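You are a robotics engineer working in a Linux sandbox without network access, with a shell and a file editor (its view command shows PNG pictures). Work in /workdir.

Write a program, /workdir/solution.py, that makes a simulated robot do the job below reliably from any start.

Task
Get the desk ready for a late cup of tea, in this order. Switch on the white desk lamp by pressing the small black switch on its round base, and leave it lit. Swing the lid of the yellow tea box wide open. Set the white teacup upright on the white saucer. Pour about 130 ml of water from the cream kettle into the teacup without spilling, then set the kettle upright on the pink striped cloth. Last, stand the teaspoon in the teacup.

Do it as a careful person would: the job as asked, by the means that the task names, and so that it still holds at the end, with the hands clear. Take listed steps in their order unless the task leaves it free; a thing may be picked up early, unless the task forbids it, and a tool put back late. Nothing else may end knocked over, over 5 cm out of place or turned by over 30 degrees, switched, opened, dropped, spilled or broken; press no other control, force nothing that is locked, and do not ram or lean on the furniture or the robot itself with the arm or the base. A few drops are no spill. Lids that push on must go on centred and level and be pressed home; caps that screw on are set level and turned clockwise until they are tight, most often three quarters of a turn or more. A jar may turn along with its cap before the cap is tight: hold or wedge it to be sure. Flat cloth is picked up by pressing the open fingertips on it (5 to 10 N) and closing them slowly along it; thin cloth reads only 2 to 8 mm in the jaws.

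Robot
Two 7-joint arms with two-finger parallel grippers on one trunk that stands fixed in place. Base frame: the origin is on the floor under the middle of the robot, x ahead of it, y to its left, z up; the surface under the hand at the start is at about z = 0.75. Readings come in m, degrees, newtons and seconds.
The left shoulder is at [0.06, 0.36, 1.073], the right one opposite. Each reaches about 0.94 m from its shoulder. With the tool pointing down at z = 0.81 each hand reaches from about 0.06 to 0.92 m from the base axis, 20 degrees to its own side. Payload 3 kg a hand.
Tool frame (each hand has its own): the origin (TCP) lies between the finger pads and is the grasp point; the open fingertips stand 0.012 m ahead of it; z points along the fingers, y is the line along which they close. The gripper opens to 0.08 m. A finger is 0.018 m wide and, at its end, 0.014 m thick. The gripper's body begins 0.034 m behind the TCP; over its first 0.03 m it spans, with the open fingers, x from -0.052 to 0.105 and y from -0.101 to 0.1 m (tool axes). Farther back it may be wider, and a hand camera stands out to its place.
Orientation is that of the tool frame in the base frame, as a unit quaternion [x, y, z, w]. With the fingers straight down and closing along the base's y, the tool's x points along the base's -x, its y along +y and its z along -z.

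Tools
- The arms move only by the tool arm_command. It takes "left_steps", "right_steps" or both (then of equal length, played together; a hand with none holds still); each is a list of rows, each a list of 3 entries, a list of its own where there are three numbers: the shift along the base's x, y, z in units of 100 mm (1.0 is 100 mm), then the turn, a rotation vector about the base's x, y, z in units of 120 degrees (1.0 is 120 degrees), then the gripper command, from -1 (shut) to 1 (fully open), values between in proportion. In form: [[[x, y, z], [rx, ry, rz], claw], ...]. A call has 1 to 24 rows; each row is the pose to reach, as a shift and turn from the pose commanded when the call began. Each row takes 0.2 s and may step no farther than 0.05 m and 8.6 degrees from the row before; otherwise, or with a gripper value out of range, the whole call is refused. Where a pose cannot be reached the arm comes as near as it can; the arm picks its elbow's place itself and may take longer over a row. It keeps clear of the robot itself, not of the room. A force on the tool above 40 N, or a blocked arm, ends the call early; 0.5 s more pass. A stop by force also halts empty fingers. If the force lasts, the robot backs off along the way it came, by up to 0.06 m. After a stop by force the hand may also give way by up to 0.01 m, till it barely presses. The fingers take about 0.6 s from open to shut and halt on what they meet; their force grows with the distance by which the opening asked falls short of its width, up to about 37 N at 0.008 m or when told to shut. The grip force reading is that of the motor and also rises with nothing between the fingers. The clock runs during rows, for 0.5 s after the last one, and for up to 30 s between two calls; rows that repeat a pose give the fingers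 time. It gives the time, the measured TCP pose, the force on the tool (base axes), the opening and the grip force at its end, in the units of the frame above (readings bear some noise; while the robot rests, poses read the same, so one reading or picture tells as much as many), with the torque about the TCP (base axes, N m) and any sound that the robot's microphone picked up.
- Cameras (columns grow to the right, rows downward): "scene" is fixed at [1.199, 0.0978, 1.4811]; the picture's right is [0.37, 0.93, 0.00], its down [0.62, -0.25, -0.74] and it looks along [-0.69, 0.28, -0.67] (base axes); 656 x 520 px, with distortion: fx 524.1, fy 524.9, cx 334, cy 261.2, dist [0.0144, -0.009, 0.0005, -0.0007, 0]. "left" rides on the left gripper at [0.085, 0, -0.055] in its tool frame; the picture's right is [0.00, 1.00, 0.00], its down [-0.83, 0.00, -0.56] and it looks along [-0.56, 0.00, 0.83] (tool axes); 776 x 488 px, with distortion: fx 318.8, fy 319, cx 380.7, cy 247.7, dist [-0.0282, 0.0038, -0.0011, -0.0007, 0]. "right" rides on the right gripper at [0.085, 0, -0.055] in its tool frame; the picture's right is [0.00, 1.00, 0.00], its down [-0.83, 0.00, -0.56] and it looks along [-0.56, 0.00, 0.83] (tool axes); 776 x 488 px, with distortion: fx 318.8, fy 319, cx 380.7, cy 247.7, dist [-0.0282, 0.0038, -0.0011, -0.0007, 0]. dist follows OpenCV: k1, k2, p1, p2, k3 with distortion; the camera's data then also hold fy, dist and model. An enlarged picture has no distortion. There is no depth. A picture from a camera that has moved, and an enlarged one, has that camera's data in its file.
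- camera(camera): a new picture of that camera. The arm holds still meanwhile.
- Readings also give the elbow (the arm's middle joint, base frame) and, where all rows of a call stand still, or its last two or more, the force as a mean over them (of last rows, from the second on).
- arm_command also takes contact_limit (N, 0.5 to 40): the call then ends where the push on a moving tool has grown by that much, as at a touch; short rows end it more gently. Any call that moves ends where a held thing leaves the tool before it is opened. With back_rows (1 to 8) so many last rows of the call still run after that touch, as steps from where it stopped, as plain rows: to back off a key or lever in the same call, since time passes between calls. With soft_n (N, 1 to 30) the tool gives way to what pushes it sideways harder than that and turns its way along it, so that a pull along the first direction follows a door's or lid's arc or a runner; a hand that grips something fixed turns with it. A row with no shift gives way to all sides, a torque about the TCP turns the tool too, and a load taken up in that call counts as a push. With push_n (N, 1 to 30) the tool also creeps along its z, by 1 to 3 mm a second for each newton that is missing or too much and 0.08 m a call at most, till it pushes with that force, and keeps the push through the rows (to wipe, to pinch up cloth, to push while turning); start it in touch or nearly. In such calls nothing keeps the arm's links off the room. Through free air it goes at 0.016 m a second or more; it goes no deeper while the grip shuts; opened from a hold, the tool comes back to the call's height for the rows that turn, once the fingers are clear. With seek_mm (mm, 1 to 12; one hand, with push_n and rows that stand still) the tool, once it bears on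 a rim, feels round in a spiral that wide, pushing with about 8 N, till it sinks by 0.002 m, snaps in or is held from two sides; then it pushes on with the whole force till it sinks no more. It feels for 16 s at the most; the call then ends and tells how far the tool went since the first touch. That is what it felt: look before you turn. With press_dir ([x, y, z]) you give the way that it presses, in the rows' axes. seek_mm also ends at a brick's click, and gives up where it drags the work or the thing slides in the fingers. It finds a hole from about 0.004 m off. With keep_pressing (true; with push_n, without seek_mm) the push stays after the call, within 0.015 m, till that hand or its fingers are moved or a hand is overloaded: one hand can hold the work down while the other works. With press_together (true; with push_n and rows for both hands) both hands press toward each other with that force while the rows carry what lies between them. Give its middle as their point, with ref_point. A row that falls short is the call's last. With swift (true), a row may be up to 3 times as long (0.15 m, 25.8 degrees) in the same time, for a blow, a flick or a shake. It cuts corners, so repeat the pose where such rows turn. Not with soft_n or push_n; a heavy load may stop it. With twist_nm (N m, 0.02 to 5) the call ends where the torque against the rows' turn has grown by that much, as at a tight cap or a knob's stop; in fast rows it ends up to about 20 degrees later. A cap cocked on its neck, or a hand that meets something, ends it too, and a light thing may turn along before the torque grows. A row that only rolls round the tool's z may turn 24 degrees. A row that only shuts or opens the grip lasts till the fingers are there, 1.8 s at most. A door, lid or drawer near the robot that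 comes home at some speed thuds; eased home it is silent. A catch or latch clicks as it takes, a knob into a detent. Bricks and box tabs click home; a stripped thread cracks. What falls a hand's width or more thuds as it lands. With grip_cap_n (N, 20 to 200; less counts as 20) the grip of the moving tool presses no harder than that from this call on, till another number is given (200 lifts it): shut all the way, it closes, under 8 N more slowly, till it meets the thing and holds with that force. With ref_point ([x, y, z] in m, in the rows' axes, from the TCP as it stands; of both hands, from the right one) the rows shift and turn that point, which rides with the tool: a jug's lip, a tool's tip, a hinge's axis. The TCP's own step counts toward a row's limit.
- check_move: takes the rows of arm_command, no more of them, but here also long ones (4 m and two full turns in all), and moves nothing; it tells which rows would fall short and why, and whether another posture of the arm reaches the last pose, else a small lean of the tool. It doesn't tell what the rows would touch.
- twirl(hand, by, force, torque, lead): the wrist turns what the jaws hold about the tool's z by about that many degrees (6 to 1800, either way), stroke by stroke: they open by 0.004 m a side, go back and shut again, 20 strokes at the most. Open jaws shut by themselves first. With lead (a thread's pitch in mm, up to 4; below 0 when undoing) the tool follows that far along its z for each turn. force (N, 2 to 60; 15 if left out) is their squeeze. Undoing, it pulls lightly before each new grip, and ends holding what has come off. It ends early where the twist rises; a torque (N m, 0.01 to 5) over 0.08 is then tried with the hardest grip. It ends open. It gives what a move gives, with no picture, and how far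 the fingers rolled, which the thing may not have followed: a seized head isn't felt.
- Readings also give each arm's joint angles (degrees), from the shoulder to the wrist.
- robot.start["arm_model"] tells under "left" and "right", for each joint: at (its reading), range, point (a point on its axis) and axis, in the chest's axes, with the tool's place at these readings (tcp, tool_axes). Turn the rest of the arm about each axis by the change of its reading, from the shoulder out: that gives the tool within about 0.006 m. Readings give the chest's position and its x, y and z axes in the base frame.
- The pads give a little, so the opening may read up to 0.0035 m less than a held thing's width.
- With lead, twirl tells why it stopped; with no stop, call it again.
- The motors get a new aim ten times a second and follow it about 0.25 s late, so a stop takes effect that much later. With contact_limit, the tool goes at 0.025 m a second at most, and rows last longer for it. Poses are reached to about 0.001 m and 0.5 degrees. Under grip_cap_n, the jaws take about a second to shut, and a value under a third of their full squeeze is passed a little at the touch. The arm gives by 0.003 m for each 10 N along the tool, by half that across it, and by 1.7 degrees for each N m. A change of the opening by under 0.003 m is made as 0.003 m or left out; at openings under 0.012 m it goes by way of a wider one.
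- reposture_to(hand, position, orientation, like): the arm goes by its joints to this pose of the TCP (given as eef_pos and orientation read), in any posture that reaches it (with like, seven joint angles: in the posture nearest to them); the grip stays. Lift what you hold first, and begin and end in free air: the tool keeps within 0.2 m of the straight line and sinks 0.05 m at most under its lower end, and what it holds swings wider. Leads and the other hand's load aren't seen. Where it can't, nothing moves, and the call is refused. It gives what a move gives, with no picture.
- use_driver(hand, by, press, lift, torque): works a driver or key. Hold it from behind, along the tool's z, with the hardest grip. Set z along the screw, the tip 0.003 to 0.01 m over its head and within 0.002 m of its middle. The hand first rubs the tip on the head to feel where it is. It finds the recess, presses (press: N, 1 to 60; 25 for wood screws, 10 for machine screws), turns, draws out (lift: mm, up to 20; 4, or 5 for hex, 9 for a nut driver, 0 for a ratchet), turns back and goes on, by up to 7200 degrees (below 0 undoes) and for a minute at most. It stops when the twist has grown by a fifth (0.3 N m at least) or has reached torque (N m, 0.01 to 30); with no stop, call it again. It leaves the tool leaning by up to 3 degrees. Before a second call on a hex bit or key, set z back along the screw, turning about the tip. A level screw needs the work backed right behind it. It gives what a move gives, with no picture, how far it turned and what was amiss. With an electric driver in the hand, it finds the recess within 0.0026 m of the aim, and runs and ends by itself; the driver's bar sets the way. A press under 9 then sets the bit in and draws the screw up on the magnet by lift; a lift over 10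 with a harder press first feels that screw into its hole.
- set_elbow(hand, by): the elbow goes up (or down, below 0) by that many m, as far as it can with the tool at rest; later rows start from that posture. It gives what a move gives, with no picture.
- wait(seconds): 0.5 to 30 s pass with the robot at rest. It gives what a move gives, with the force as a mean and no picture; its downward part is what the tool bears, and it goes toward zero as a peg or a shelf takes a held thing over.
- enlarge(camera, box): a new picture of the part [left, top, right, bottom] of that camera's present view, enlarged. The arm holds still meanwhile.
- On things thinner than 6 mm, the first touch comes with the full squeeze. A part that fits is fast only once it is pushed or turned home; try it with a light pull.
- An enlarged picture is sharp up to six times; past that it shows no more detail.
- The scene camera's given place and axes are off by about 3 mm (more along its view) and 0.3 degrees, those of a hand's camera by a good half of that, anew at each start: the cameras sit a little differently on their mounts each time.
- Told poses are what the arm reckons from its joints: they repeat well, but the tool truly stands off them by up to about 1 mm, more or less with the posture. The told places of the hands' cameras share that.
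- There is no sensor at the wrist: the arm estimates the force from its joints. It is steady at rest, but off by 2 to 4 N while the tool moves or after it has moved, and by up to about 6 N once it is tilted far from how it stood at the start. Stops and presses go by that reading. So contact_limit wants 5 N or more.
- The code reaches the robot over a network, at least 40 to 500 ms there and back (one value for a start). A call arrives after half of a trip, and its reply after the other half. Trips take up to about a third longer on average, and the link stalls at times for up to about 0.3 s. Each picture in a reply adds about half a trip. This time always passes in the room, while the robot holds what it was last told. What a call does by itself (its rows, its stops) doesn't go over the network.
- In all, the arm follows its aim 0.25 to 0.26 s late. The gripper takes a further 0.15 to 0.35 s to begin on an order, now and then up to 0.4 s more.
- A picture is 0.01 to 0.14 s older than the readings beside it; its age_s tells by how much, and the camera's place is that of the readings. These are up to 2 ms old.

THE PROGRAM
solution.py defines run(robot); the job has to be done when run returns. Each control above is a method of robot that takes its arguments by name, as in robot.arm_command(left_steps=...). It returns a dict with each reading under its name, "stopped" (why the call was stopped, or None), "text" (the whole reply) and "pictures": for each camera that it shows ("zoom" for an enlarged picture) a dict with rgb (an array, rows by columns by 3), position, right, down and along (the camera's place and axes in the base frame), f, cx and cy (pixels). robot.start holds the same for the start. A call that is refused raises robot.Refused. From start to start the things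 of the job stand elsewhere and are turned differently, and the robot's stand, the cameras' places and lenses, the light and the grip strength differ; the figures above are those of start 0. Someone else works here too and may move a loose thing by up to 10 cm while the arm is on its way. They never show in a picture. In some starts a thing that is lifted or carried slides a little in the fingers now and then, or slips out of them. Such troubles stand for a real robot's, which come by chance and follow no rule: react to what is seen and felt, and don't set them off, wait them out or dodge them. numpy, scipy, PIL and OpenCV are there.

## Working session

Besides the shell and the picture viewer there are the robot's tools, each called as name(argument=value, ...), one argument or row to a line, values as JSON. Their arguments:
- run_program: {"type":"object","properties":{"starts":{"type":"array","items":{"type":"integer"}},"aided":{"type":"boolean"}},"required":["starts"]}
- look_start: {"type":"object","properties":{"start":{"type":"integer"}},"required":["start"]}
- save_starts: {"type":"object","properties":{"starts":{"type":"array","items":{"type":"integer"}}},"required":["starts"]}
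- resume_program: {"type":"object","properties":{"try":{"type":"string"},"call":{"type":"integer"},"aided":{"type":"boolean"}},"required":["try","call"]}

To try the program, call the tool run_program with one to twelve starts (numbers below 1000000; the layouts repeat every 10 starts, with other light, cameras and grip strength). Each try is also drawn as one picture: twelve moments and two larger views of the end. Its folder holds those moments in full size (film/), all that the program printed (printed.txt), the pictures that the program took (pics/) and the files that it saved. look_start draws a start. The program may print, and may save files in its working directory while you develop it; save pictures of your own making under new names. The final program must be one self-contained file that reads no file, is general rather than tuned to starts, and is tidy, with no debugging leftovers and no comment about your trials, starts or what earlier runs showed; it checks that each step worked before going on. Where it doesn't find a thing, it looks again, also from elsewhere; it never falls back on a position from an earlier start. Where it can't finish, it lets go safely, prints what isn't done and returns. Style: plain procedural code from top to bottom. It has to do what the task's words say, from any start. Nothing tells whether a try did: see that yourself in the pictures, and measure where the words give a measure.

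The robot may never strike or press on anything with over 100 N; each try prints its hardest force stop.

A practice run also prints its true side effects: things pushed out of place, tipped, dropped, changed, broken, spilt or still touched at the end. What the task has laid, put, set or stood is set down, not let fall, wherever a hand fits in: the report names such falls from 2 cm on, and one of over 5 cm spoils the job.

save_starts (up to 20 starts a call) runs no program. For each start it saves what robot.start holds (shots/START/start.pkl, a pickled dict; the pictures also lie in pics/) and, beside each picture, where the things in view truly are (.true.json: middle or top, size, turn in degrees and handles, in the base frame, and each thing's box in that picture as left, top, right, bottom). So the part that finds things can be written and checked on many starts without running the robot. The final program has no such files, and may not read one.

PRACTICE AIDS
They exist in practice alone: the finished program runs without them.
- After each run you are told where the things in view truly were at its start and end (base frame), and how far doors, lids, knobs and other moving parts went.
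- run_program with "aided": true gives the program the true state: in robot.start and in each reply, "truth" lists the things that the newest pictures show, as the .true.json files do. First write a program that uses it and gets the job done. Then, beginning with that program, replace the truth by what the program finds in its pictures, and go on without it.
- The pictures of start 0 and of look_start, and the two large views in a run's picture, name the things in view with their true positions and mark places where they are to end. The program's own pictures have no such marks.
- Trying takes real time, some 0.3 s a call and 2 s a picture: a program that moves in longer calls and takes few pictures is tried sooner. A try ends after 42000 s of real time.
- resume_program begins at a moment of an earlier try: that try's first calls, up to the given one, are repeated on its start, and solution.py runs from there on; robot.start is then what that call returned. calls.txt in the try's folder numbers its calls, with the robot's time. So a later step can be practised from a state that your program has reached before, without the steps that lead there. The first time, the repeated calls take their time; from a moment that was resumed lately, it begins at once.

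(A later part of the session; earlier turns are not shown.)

```bash
cd /workdir; wc -l dev/src/*; ls runs | tail -30
```

```text
   114 dev/src/a_core.py
   408 dev/src/b_arm.py
    73 dev/src/c_things.py
    91 dev/src/d_shapes.py
   310 dev/src/e_sight.py
   161 dev/src/f_look.py
   276 dev/src/m_hands.py
   138 dev/src/n_steps.py
   167 dev/src/o_kettle.py
   151 dev/src/p_pour.py
    83 dev/src/q_spoon.py
    65 dev/src/z_main.py
  2037 total
029_start21
029_start22
029_start23
029_start24
029_start25
029_start26
029_start27
029_start28
029_start29
030_start30
030_start31
030_start32
030_start33
030_start34
030_start35
030_start36
030_start37
030_start38
030_start39
031_start33
032_start40
032_start41
032_start42
032_start43
032_start44
032_start45
032_start46
032_start47
032_start48
032_start49
```

```bash
cd /workdir; cat dev/src/a_core.py dev/src/b_arm.py dev/src/c_things.py
```

```text
"""Get the desk ready for tea: lamp, tea box, cup, pour, kettle, spoon."""
from itertools import product

import cv2
import numpy as np
from scipy.spatial import ConvexHull
from scipy.spatial.transform import Rotation

HANDS = ("left", "right")
UP = np.array([0.0, 0.0, 1.0])
DESK = 0.75

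# What the program knows as it runs: the robot, its last readings, the things found.
state = {}


class Failed(Exception):
    """An attempt at a step did not work."""


# ---------------------------------------------------------------- geometry

def unit(v):
    v = np.asarray(v, float)
    return v / np.linalg.norm(v, axis=-1, keepdims=True)


def heading(angle):
    return np.array([np.cos(angle), np.sin(angle), 0.0])


def bearing(v):
    return float(np.arctan2(v[1], v[0]))


def wrap(angle):
    return (angle + np.pi) % (2 * np.pi) - np.pi


def spin(axis, angle):
    return Rotation.from_rotvec(unit(axis) * angle).as_matrix()


def turn_between(first, second):
    return Rotation.from_matrix(second @ np.swapaxes(first, -1, -2)).as_rotvec()


def tool_axes(fingers, closing):
    """The tool's orientation with its z along fingers and its y nearest to closing."""
    z = unit(fingers)
    y = unit(closing - z * (closing @ z))
    return np.column_stack([np.cross(y, z), y, z])


def between(first, second, step=0.02, angle=np.radians(5)):
    """Poses on the straight way from the first pose to the second, the first left out."""
    shift, turn = second[0] - first[0], turn_between(first[1], second[1])
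    count = max(1, int(np.ceil(max(np.linalg.norm(shift) / step, np.linalg.norm(turn) / angle))))
    parts = np.arange(1, count + 1) / count
    turns = Rotation.from_rotvec(parts[:, None] * turn).as_matrix()
    return [(first[0] + shift * part, rot @ first[1]) for part, rot in zip(parts, turns)]


def through(poses, step=0.02, angle=np.radians(5)):
    return [pose for a, b in zip(poses, poses[1:]) for pose in between(a, b, step, angle)]


def ring(radius, height, count, centre=(0.0, 0.0)):
    angles = np.arange(count) * 2 * np.pi / count
    return np.column_stack([centre[0] + radius * np.cos(angles), centre[1] + radius * np.sin(angles),
                            np.full(count, height)])


# A pose is a place and a matrix of axes.
UNMOVED = np.zeros(3), np.eye(3)


def standing(place, yaw, height=0.0):
    return np.array([place[0], place[1], DESK + height]), spin(UP, yaw)


def yaw_of(pose):
    """Where the pose's x points, seen from above, however far it is tipped about its y."""
    return bearing(np.cross(pose[1][:, 1], UP))


def placed(points, pose):
    return np.asarray(points, float) @ pose[1].T + pose[0]


def joined(outer, inner):
    return placed(inner[0], outer), outer[1] @ inner[1]


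def inverse(pose):
    return -pose[1].T @ pose[0], pose[1].T


def raised(pose, height):
    return pose[0] + height * UP, pose[1]


def backed(pose, distance):
    return pose[0] - distance * pose[1][:, 2], pose[1]


def tipped(point, place, yaw, tilt):
    """The pose of a thing that has this point of its own at place, and its x end up by tilt."""
    axes = spin(UP, yaw) @ spin([0, 1, 0], -tilt)
    return place - axes @ point, axes


def near(first, second, distance, angle):
    return np.linalg.norm(first[0] - second[0]) < distance and np.linalg.norm(turn_between(first[1], second[1])) < angle

# ---------------------------------------------------------------- the arms' kinematics and bulk

# Balls that wrap the right arm with all joints at zero: link, place from the shoulder, radius.
# The left arm is its mirror image.
SHOULDER_BALLS = [
    [0, -0.03, 0, -0.28, 0.115], [0, 0, 0, -0.2, 0.07], [1, 0, 0, -0.12, 0.065], [1, 0, -0.07, 0, 0.065],
    [1, 0, -0.03, -0.03, 0.065], [2, 0, 0.07, 0, 0.065], [2, 0, 0.03, 0.05, 0.062], [2, 0, 0, 0.12, 0.062],
    [2, 0, 0, 0.18, 0.062]]
ELBOW_BALLS = [
    [3, 0, 0, 0.24, 0.062], [3, 0.04, 0.03, 0.28, 0.062], [3, 0.0825, 0.06, 0.316, 0.06], [3, 0.0825, 0.02, 0.316, 0.06],
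    [4, 0.0825, -0.02, 0.316, 0.06], [4, 0.0825, -0.06, 0.316, 0.06], [4, 0.04, -0.03, 0.35, 0.062], [4, 0, 0, 0.4, 0.062],
    [5, 0, 0, 0.46, 0.062], [5, 0, 0.03, 0.51, 0.055], [5, 0, 0.07, 0.56, 0.04]]
WRIST_BALLS = [
    [5, 0, 0.09, 0.61, 0.036], [5, 0, 0.09, 0.655, 0.04], [5, 0, 0.075, 0.7, 0.058], [5, 0, 0.03, 0.7, 0.055],
    [6, 0, -0.005, 0.7, 0.055], [6, -0.045, 0, 0.69, 0.05], [6, -0.088, 0, 0.66, 0.053],
    [6, -0.088, 0, 0.71, 0.052], [7, -0.088, 0, 0.765, 0.052]]
ARM_BALLS = np.array(SHOULDER_BALLS + ELBOW_BALLS + WRIST_BALLS)
# Balls that wrap a hand, in the tool frame.
HAND_BALLS = np.array(
    [[0, y, -0.072, 0.034] for y in np.linspace(-0.075, 0.075, 6)]
    + [[0, y, -0.047, 0.017] for y in np.linspace(-0.087, 0.087, 8)]
    + [[0, y, -0.128, 0.037] for y in (-0.062, 0.062)]
    + [[-0.038, y, z, 0.019] for y in (-0.009, 0.009) for z in (-0.052, -0.075)]
    + [[0.092, 0, -0.064, 0.025], [0.055, 0, -0.08, 0.016]])
JOINT_MARGIN = np.radians(7)


def learn_arms(start):
    """Put each arm's model into the base frame with all its joints at zero."""
    chest, axes = np.array(start["chest position"]), np.array(start["chest axes"]).T
    for hand in HANDS:
        model = start["arm_model"][hand]
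        rot, shift, points, lines = axes, chest, [], []
        for point, axis, at in zip(np.array(model["point"]), unit(model["axis"]), model["at"]):
            points.append(rot @ point + shift)
            lines.append(rot @ axis)
            back = spin(axis, -np.radians(at))
            rot, shift = rot @ back, shift + rot @ (point - back @ point)
        left, _, right = np.linalg.svd(rot @ np.array(model["tool_axes"]).T)
        cross = np.array([np.cross(np.eye(3), line) for line in lines])
        state[hand] = {"points": np.array(points), "axes": np.array(lines), "cross": cross,
                       "tcp": rot @ model["tcp"] + shift, "tool": left @ right,
                       "limits": np.radians(model["range"]).T, "mount": np.zeros(3),
                       "opening": 0.08, "holds": None, "load": np.zeros((0, 4))}


def link_frames(hand, joints):
    """For postures (n, 7): how each link is turned (n, 8, 3, 3) and shifted (n, 8, 3)."""
    arm = state[hand]
    sin, cos = np.sin(joints)[..., None, None], np.cos(joints)[..., None, None]
    own = np.eye(3) + sin * arm["cross"] + (1 - cos) * (arm["cross"] @ arm["cross"])
    offset = arm["points"] - (own @ arm["points"][..., None])[..., 0]
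    rots, shifts = np.empty((len(joints), 8, 3, 3)), np.zeros((len(joints), 8, 3))
    rots[:, 0] = np.eye(3)
    for i in range(7):
        rots[:, i + 1] = rots[:, i] @ own[:, i]
        shifts[:, i + 1] = shifts[:, i] + (rots[:, i] @ offset[:, i, :, None])[..., 0]
    return rots, shifts


def tool_pose(hand, joints):
    rots, shifts = link_frames(hand, joints[None])
    return rots[0, 7] @ state[hand]["tcp"] + shifts[0, 7], rots[0, 7] @ state[hand]["tool"]


def step_towards(hand, joints, places, axes, most=0.35):
    """One least-norm step of each posture towards its pose; also gives how far off it was."""
    arm = state[hand]
    rots, shifts = link_frames(hand, joints)
    tcp, tool = rots[:, 7] @ arm["tcp"] + shifts[:, 7], rots[:, 7] @ arm["tool"]
    lines = (rots[:, :7] @ arm["axes"][..., None])[..., 0]
    points = (rots[:, :7] @ arm["points"][..., None])[..., 0] + shifts[:, :7]
    effect = np.concatenate([np.cross(lines, tcp[:, None] - points), 0.3 * lines], axis=2)
    error = np.concatenate([places - tcp, 0.3 * turn_between(tool, axes)], axis=1)
    normal = np.swapaxes(effect, 1, 2) @ effect + 1e-4 * np.eye(6)
    step = (effect @ np.linalg.solve(normal, error[..., None]))[..., 0]
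    step /= np.maximum(1, np.abs(step).max(axis=1, keepdims=True) / most)
    return joints + step, np.linalg.norm(error, axis=1)


def limit_room(hand, joints):
    low, high = state[hand]["limits"]
    return np.minimum(joints - low, high - joints).min(axis=-1)


def postures(hand, poses, seeds=40):
    """Postures that reach these poses, and for each the number of its pose."""
    low, high = state[hand]["limits"]
    which = np.repeat(np.arange(len(poses)), seeds)
    places, axes = (np.array([pose[i] for pose in poses])[which] for i in (0, 1))
    joints = state["random"].uniform(0.8 * low + 0.2 * high, 0.2 * low + 0.8 * high, (len(which), 7))
    joints[::seeds] = posture(hand)
    for _ in range(36):
        joints, error = step_towards(hand, joints, places, axes)
        joints = np.clip(joints, low + JOINT_MARGIN, high - JOINT_MARGIN)
    good = error < 5e-4
    return joints[good], which[good]


def follow(hand, joints, ways):
    """The postures (n, m, 7) that the arm takes along n ways of poses, and which ways it can go."""
    places, axes = (np.array([[pose[i] for pose in way] for way in ways]) for i in (0, 1))
    track, able = [joints], np.ones(len(joints), bool)
    for k in range(places.shape[1] - 1):
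        shift, turn = places[:, k + 1] - places[:, k], turn_between(axes[:, k], axes[:, k + 1])
        count = int(max(np.linalg.norm(shift, axis=1).max() / 0.025, np.linalg.norm(turn, axis=1).max() / 0.12)) + 1
        for part in np.arange(1, count + 1) / count:
            alive = np.flatnonzero(able)
            if len(alive) == 0:
                break
            aim = (places[alive, k] + part * shift[alive],
                   Rotation.from_rotvec(part * turn[alive]).as_matrix() @ axes[alive, k])
            reached = joints[alive]
            for _ in range(3):
                reached, error = step_towards(hand, reached, *aim)
            able[alive] = ((error < 1e-3) & (np.abs(reached - joints[alive]).max(axis=1) < 0.4)
                           & (limit_room(hand, reached) > 0.5 * JOINT_MARGIN))
            joints = joints.copy()
            joints[alive] = reached
            track.append(joints)
    return np.stack(track, axis=1), able


def tool_balls(opening):
    fingers = [[0, side * (opening / 2 + out), z, r] for side in (-1, 1)
               for out, z, r in ((0.007, 0.002, 0.011), (0.017, -0.02, 0.013))]
    return np.vstack([HAND_BALLS, fingers])


def arm_balls(hand, joints, opening=None, load=None):
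    """Centres (n, m, 3) and radii of the balls round the arm, its hand and what that holds."""
    arm = state[hand]
    own = tool_balls(arm["opening"] if opening is None else opening)
    load = arm["load"] if load is None else load
    own = np.concatenate([np.broadcast_to(part, (len(joints), *part.shape[-2:])) for part in (own, load)], axis=1)
    rots, shifts = link_frames(hand, joints)
    link = ARM_BALLS[:, 0].astype(int)
    at_zero = ARM_BALLS[:, 1:4] * [1, -1 if hand == "left" else 1, 1] + arm["points"][0]
    centres = (rots[:, link] @ at_zero[..., None])[..., 0] + shifts[:, link]
    on_tool = (own[..., :3] @ arm["tool"].T + arm["tcp"]) @ np.swapaxes(rots[:, 7], 1, 2) + shifts[:, 7, None]
    return np.concatenate([centres, on_tool], axis=1), np.r_[ARM_BALLS[:, 4], own[0, :, 3]]


def cylinder_gap(points, foot, top, radius):
    length = np.linalg.norm(top - foot)
    offset = points - foot
    along = offset @ ((top - foot) / length)
    aside = np.sqrt(np.maximum(np.einsum("...i,...i", offset, offset) - along ** 2, 0)) - radius
    beyond = np.maximum(-along, along - length)
    return np.hypot(np.maximum(aside, 0), np.maximum(beyond, 0)) + np.minimum(np.maximum(aside, beyond), 0)


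def ball_gap(first, first_radii, second, second_radii):
    squares = ((first ** 2).sum(-1)[..., None] + (second ** 2).sum(-1)[..., None, :]
               - 2 * first @ np.swapaxes(second, -1, -2))
    return (np.sqrt(np.maximum(squares, 0)) - first_radii[:, None] - second_radii).min(axis=(-1, -2))


def room(hand, joints, touching=(), gone=(), floor=0.04, opening=None, load=None):
    """The least gap, for each posture, between the arm and the things, the desk and the robot.

    Fingers and load may touch the things named in touching, and the hand may come close to them;
    those in gone are not there. Hand and load keep floor over the desk; with None only the
    hand's body has to stay off it.
    """
    shape = joints.shape[:-1]
    joints = joints.reshape(-1, 7)
    if len(joints) > 600:
        own_loads = load is not None and load.ndim == 3
        return np.concatenate([
            room(hand, joints[i:i + 600], touching, gone, floor, opening, load[i:i + 600] if own_loads else load)
            for i in range(0, len(joints), 600)]).reshape(shape)
    centres, radii = arm_balls(hand, joints, opening, load)
    elbow, wrist, palm, fingers = np.cumsum([len(part) for part in (SHOULDER_BALLS, ELBOW_BALLS, WRIST_BALLS, HAND_BALLS)])
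    height = centres[..., 2] - radii - DESK
    theirs, their_radii = arm_balls(other_hand(hand), posture(other_hand(hand))[None])
    gaps = [height[:, elbow:palm].min(axis=1) - 0.03, height[:, palm:fingers].min(axis=1) + 0.005,
            0.95 - (np.abs(centres[..., 1]) + radii).max(axis=1),
            ball_gap(centres[:, wrist:], radii[wrist:], centres[:, :elbow], radii[:elbow]) - 0.035,
            ball_gap(centres[:, palm:], radii[palm:], centres[:, elbow:wrist], radii[elbow:wrist]) + 0.01,
            ball_gap(centres[:, elbow:], radii[elbow:], theirs[:, :elbow], their_radii[:elbow]) - 0.005,
            ball_gap(centres[:, elbow:], radii[elbow:], theirs[:, elbow:], their_radii[elbow:]) - 0.02]
    if floor is not None:
        gaps.append(height[:, palm:].min(axis=1) - floor + 0.015)
    least, most = centres.min(axis=0) - radii[:, None] - 0.05, centres.max(axis=0) + radii[:, None] + 0.05
    for name, cylinders in obstacles().items():
        for foot, top, radius in () if name in gone else cylinders:
            close = (most > np.minimum(foot, top) - radius) & (least < np.maximum(foot, top) + radius)
            close = np.flatnonzero(close.all(axis=1))
            close = close[(close >= elbow) & ((close < fingers) | (name not in touching))]
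            if len(close):
                gap = cylinder_gap(centres[:, close], foot, top, radius) - radii[close]
                gaps.append(np.where((close >= palm) & (name in touching), 3 * gap + 0.012, gap).min(axis=1))
    return np.min(gaps, axis=0).reshape(shape)


def other_hand(hand):
    return HANDS[1 - HANDS.index(hand)]


def joint_line(first, second):
    count = max(2, int(np.ceil(np.abs(second - first).max() / np.radians(2.5))) + 1)
    return np.linspace(first, second, count)


def find_route(hand, goal, margin=0.03):
    """Postures from the present one to the goal, with clear straight joint moves between them."""
    begin = posture(hand)
    ends = np.array([begin, goal])
    end_room = np.minimum(room(hand, ends) - 0.002, margin)

    def clear(first, second):
        line = joint_line(first, second)
        away = np.abs(line[:, None] - ends).max(axis=2)
        needed = np.minimum(margin, (end_room + 0.06 * away).min(axis=1))
        return bool((room(hand, line) >= needed).all())

    route = [begin, goal] if clear(begin, goal) else None
    low, high = state[hand]["limits"]
    trees = [[(begin, None)], [(goal, None)]]
    for attempt in range(3000):
        if route:
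            break
        tree, other_tree = trees[attempt % 2], trees[1 - attempt % 2]
        aim = state["random"].uniform(low + JOINT_MARGIN, high - JOINT_MARGIN)
        if attempt % 4 < 2:
            aim = 0.6 * (begin + state["random"].uniform() * (goal - begin)) + 0.4 * aim
        parent = min(tree, key=lambda node: np.abs(node[0] - aim).sum())
        aim = parent[0] + (aim - parent[0]) * min(1, state["random"].uniform(0.2, 1) / np.abs(aim - parent[0]).max())
        if not clear(parent[0], aim):
            continue
        tree.append((aim, parent))
        partner = min(other_tree, key=lambda node: np.abs(node[0] - aim).sum())
        if clear(aim, partner[0]):
            route = branch(tree[-1])[::-1] + branch(partner)
            route = route[::-1] if attempt % 2 else route
    if not route:
        return None
    for _ in range(4):
        route = route[:1] + [q for a, b in zip(route, route[1:]) for q in ((a + b) / 2, b)]
        short, i = route[:1], 0
        while i < len(route) - 1:
            i = next((j for j in range(len(route) - 1, i + 1, -1) if clear(route[i], route[j])), i + 1)
            short.append(route[i])
        route = short[::-1]
    return route


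def branch(node):
    chain = []
    while node:
        chain.append(node[0])
        node = node[1]
    return chain


# ---------------------------------------------------------------- planning

# A plan is a dict: the hand, its first and its latest posture, its latest pose, its legs by
# name, the ease of its tightest spot (1 is ample, 0 is touching) and its cost.

def worth(plan):
    return plan["ease"] - plan["cost"]


def ease_of(hand, track, gap):
    """How far a run of postures keeps from things, from joint limits and from a stretched arm."""
    limits = limit_room(hand, track).min(axis=-1) / np.radians(22)
    stretch = (track[..., 3].min(axis=-1) - np.radians(30)) / np.radians(25)
    return np.minimum(np.minimum(limits, stretch), np.minimum(gap / 0.025, 1))


def best_plans(plans, count):
    """The best plans of each hand, leaving out those that are all but the same as a better one."""
    kept = {hand: {} for hand in HANDS}
    for plan in sorted(plans, key=worth, reverse=True):
        if len(kept[plan["hand"]]) < count:
            kept[plan["hand"]].setdefault(tuple(np.round(np.r_[plan["first"], plan["joints"]] / 0.35)), plan)
    return sorted([plan for hand in HANDS for plan in kept[hand].values()], key=worth, reverse=True)


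def open_plans(choices, hands=HANDS, count=120, seeds=16, **checks):
    """Plans that begin at one of the choices: dicts with a pose, a cost and what else is to be kept."""
    plans = []
    for hand in hands:
        joints, which = postures(hand, [choice["pose"] for choice in choices], seeds)
        if len(joints) == 0:
            continue
        ease = ease_of(hand, joints[:, None], room(hand, joints, **checks))
        far = 0.015 * np.abs(joints - posture(hand)).sum(axis=1) + 0.15 * np.maximum(0, np.abs(joints[:, 1]) - 1)
        far += state["doubt"] * state["random"].uniform(size=len(choices))[which]
        plans += [dict(choices[i], hand=hand, first=q, joints=q, ease=e, cost=choices[i].get("cost", 0) + c)
                  for q, i, e, c in zip(joints, which, ease, far) if e > 0]
    return best_plans(plans, count)


def plan_from_here(hand, **kept):
    return [dict(kept, hand=hand, first=posture(hand), joints=posture(hand), pose=pose_of(hand), ease=1.0, cost=0.0)]


def extend(plans, leg, options, count=30, **checks):
    """Add a leg to the plans. options(plan) lists dicts with a way of poses, a cost and what is to be kept."""
    longer = []
    for hand in HANDS:
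        pairs = [(plan, option) for plan in plans if plan["hand"] == hand for option in options(plan)]
        if not pairs:
            continue
        track, able = follow(hand, np.array([plan["joints"] for plan, _ in pairs]),
                             [[plan["pose"], *option["way"]] for plan, option in pairs])
        if not able.any():
            continue
        pairs, track = [pair for pair, good in zip(pairs, able) if good], track[able]
        settings = dict(checks)
        if callable(settings.get("load")):
            settings["load"] = np.repeat([checks["load"](plan) for plan, _ in pairs], track.shape[1], axis=0)
        gap = room(hand, track, **settings)
        # A tight spot at the very beginning is not this leg's fault.
        left_behind = np.clip(np.abs(track - track[:, :1]).sum(axis=2) / 0.5, 0, 1)
        gap += np.maximum(0.02 - gap[:, :1], 0) * (1 - left_behind)
        ease = ease_of(hand, track[:, 1:], gap.min(axis=1))
        effort = 0.01 * np.abs(np.diff(track, axis=1)).sum(axis=(1, 2))
        longer += [{**plan, **option, leg: option["way"], "pose": option["way"][-1], "joints": run[-1],
                    "ease": min(plan["ease"], e), "cost": plan["cost"] + option.get("cost", 0) + c}
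                   for (plan, option), run, e, c in zip(pairs, track, ease, effort) if e > 0]
    return best_plans(longer, count)


# ---------------------------------------------------------------- moving

def note(reply):
    if "left_eef_pos" in reply:
        state["readings"] = reply
    return reply


def reading(hand, name):
    return np.array(state["readings"][hand + "_" + name], float)


def posture(hand):
    return np.radians(reading(hand, "joint angles"))


def pose_of(hand):
    return reading(hand, "eef_pos"), Rotation.from_quat(reading(hand, "orientation")).as_matrix()


def play(hand, poses, **options):
    """Take the tool through these poses, one row each. Gives the reason if it was stopped."""
    claw = float(np.clip(state[hand]["opening"] / 0.04 - 1, -1, 1))
    for first in range(0, len(poses), 24):
        place, axes = pose_of(hand)
        if not near((place, axes), poses[first], 0.048, 0.147):
            return "out of reach"
        rows = [[(10 * (p - place)).tolist(), (np.degrees(turn_between(axes, r)) / 120).tolist(), claw]
                for p, r in poses[first:first + 24]]
        stopped = note(state["robot"].arm_command(**{hand + "_steps": rows}, **options))["stopped"]
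        if stopped:
            return stopped
    return None


def glide(hand, *poses, step=0.02, angle=np.radians(5), rest=1, **options):
    """Go straight from pose to pose. Gives the reason if it was stopped."""
    way = through([pose_of(hand), *poses], step, angle)
    return play(hand, way + way[-1:] * rest, **options)


def move(hand, *poses, **options):
    """Like glide, for a way that has to be free."""
    stopped = glide(hand, *poses, **options)
    if stopped or not near(pose_of(hand), poses[-1], 0.012, 0.09):
        raise Failed(f"the {hand} hand did not get where it should ({stopped or 'out of reach'})")


def set_jaws(hand, opening, rows=4, **options):
    state[hand]["opening"] = opening
    play(hand, [pose_of(hand)] * rows, **options)
    return float(reading(hand, "width"))


def swing(hand, goal, depth=0):
    """One straight joint move, halved where the robot finds it too wide."""
    place, axes = tool_pose(hand, goal)
    try:
        reply = note(state["robot"].reposture_to(hand=hand, position=place.tolist(), like=np.degrees(goal).tolist(),
                                                 orientation=Rotation.from_matrix(axes).as_quat().tolist()))
    except state["robot"].Refused as refusal:
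        if depth == 3:
            raise Failed(f"the {hand} arm could not change its posture ({refusal})")
        swing(hand, (posture(hand) + goal) / 2, depth + 1)
        swing(hand, goal, depth + 1)
        return
    if reply["stopped"]:
        raise Failed(f"the {hand} arm was stopped on its way ({reply['stopped']})")


def travel(hand, goal):
    """Take the arm through free air to a posture."""
    route = find_route(hand, goal) or find_route(hand, goal, 0.012)
    if not route:
        raise Failed(f"no free way for the {hand} arm")
    for first, second in zip(route, route[1:]):
        pieces = int(np.ceil(np.abs(second - first).max() / np.radians(70)))
        for joints in np.linspace(first, second, pieces + 1)[1:]:
            swing(hand, joints)



# ---------------------------------------------------------------- the things' bulk

# Each thing has its own frame: z up from its foot, x towards the handle, the spoon's bowl, the
# box's opening edge or the lamp's shade. Cylinders are given by their two ends and their radius.
BULK = {
    "kettle": [((0, 0, 0), (0, 0, 0.06), 0.079), ((0, 0, 0.06), (0, 0, 0.12), 0.074),
               ((0, 0, 0.12), (0, 0, 0.165), 0.069), ((0, 0, 0.165), (0, 0, 0.206), 0.064),
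               ((-0.06, 0, 0.17), (-0.06, 0, 0.199), 0.022), ((-0.015, 0, 0.2), (-0.015, 0, 0.229), 0.014),
               ((0.06, 0, 0.181), (0.125, 0, 0.181), 0.013), ((0.129, 0, 0.04), (0.124, 0, 0.18), 0.014),
               ((0.07, 0, 0.04), (0.125, 0, 0.05), 0.014), ((0.053, -0.092, 0.01), (0.053, -0.092, 0.028), 0.02)],
    "cup": [((0, 0, 0), (0, 0, 0.063), 0.044), ((0.056, 0, 0.01), (0.056, 0, 0.057), 0.014)],
    "saucer": [((0, 0, 0), (0, 0, 0.021), 0.076)],
    "box": [((0, y, 0), (0, y, 0.051), 0.039) for y in (-0.022, 0.022)],
    "lid": [((-0.045, y, 0.05), (-0.045, y, 0.112), 0.022) for y in (-0.03, 0, 0.03)],
    "lamp base": [((0, 0, 0), (0, 0, 0.02), 0.087)],
    "lamp": [((0, 0, 0), (0, 0, 0.06), 0.022), ((0, 0, 0.04), (-0.047, 0, 0.28), 0.026),
             ((-0.055, 0, 0.26), (0.18, 0, 0.41), 0.026), ((0.175, 0, 0.455), (0.2, 0, 0.38), 0.04),
             ((0.203, 0, 0.385), (0.226, 0, 0.32), 0.078)],
}
# Where the tall things may be as long as they have not been seen.
UNSEEN = {"kettle": (np.array([0.55, 0, DESK]), np.array([0.55, 0, DESK + 0.23]), 0.8),
          "lamp": (np.array([1.0, 0, DESK]), np.array([1.0, 0, DESK + 0.46]), 0.5)}
TRUNK = [(np.array([-0.05, 0, 0.6]), np.array([-0.05, 0, 1.9]), 0.06)]
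# Balls that wrap a thing that is carried.
LOADS = {
    "kettle": np.array([[*p, 0.011] for p in ring(0.068, 0.01, 22)] + [[*p, 0.012] for p in ring(0.05, 0.19, 12)]
                       + [[0, 0, 0.072, 0.073], [0, 0, 0.105, 0.07], [0, 0, 0.14, 0.066], [-0.068, 0, 0.188, 0.011],
                          [-0.015, 0, 0.216, 0.013], [0.053, -0.092, 0.02, 0.02], [0.1, 0, 0.04, 0.014]]
                       + [[0.127, 0, z, 0.015] for z in (0.05, 0.08, 0.11, 0.14, 0.17)]),
    "cup": np.array([[0, 0, 0.038, 0.04], [0.054, 0, 0.038, 0.016]] + [[*p, 0.008] for p in ring(0.037, 0.056, 10)]),
    "spoon": np.array([[x, 0, 0.006, 0.005] for x in (-0.066, -0.045, 0, 0.02)] + [[x, 0, 0.008, 0.011] for x in (0.04, 0.058)]),
}
# What the jaws read when they hold a thing, and how far they are opened to take it.
WIDTHS = {"kettle": (0.018, 0.028), "cup": (0.0015, 0.009), "spoon": (0.001, 0.012)}
OPENINGS = {"kettle": 0.046, "cup": 0.03, "spoon": 0.03}

SWITCH = np.array([0.029, 0.0466, 0.023])
SHADE = np.array([[0.187, 0, 0.42, 0.05], [0.215, 0, 0.345, 0.08]])
HINGE = np.array([-0.03, 0, 0.05])
WELL = 0.006
SPOUT = np.array([-0.079, 0, 0.196])
TOE = np.array([-0.071, 0, 0])
SPOON_TIP = np.array([0.07, 0, 0.008])


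def obstacles():
    """The cylinders, in the base frame, of all that stands about and is not in a hand."""
    things = dict(state["things"])
    things["lamp base"] = things.get("lamp")
    things["lid"] = things.get("box") if state["lid open"] else None
    cylinders = {"trunk": TRUNK, **{name: [space] for name, space in UNSEEN.items() if name not in things}}
    for name, shape in BULK.items():
        if things.get(name) is not None and name not in (state["left"]["holds"], state["right"]["holds"]):
            cylinders[name] = [(*placed([foot, top], things[name]), radius) for foot, top, radius in shape]
    return cylinders


def load_of(name, grip):
    """The thing's balls in the tool frame; grip is the tool's pose in the thing's frame."""
    return np.column_stack([placed(LOADS[name][:, :3], inverse(grip)), LOADS[name][:, 3]])


def sight_gap(eyes, points, centres, radii):
    """How far the lines from the eyes to the points pass from the balls: (eyes, points, balls)."""
    rays = points[None] - eyes[:, None]
    lengths = np.linalg.norm(rays, axis=-1, keepdims=True)
    offsets = centres[None] - eyes[:, None]
    along = (rays / lengths) @ np.swapaxes(offsets, 1, 2)
    beyond = along - np.clip(along, 0, lengths)
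    squares = (offsets ** 2).sum(axis=-1)[:, None] - along ** 2 + beyond ** 2
    return np.sqrt(np.maximum(squares, 0)) - radii
```

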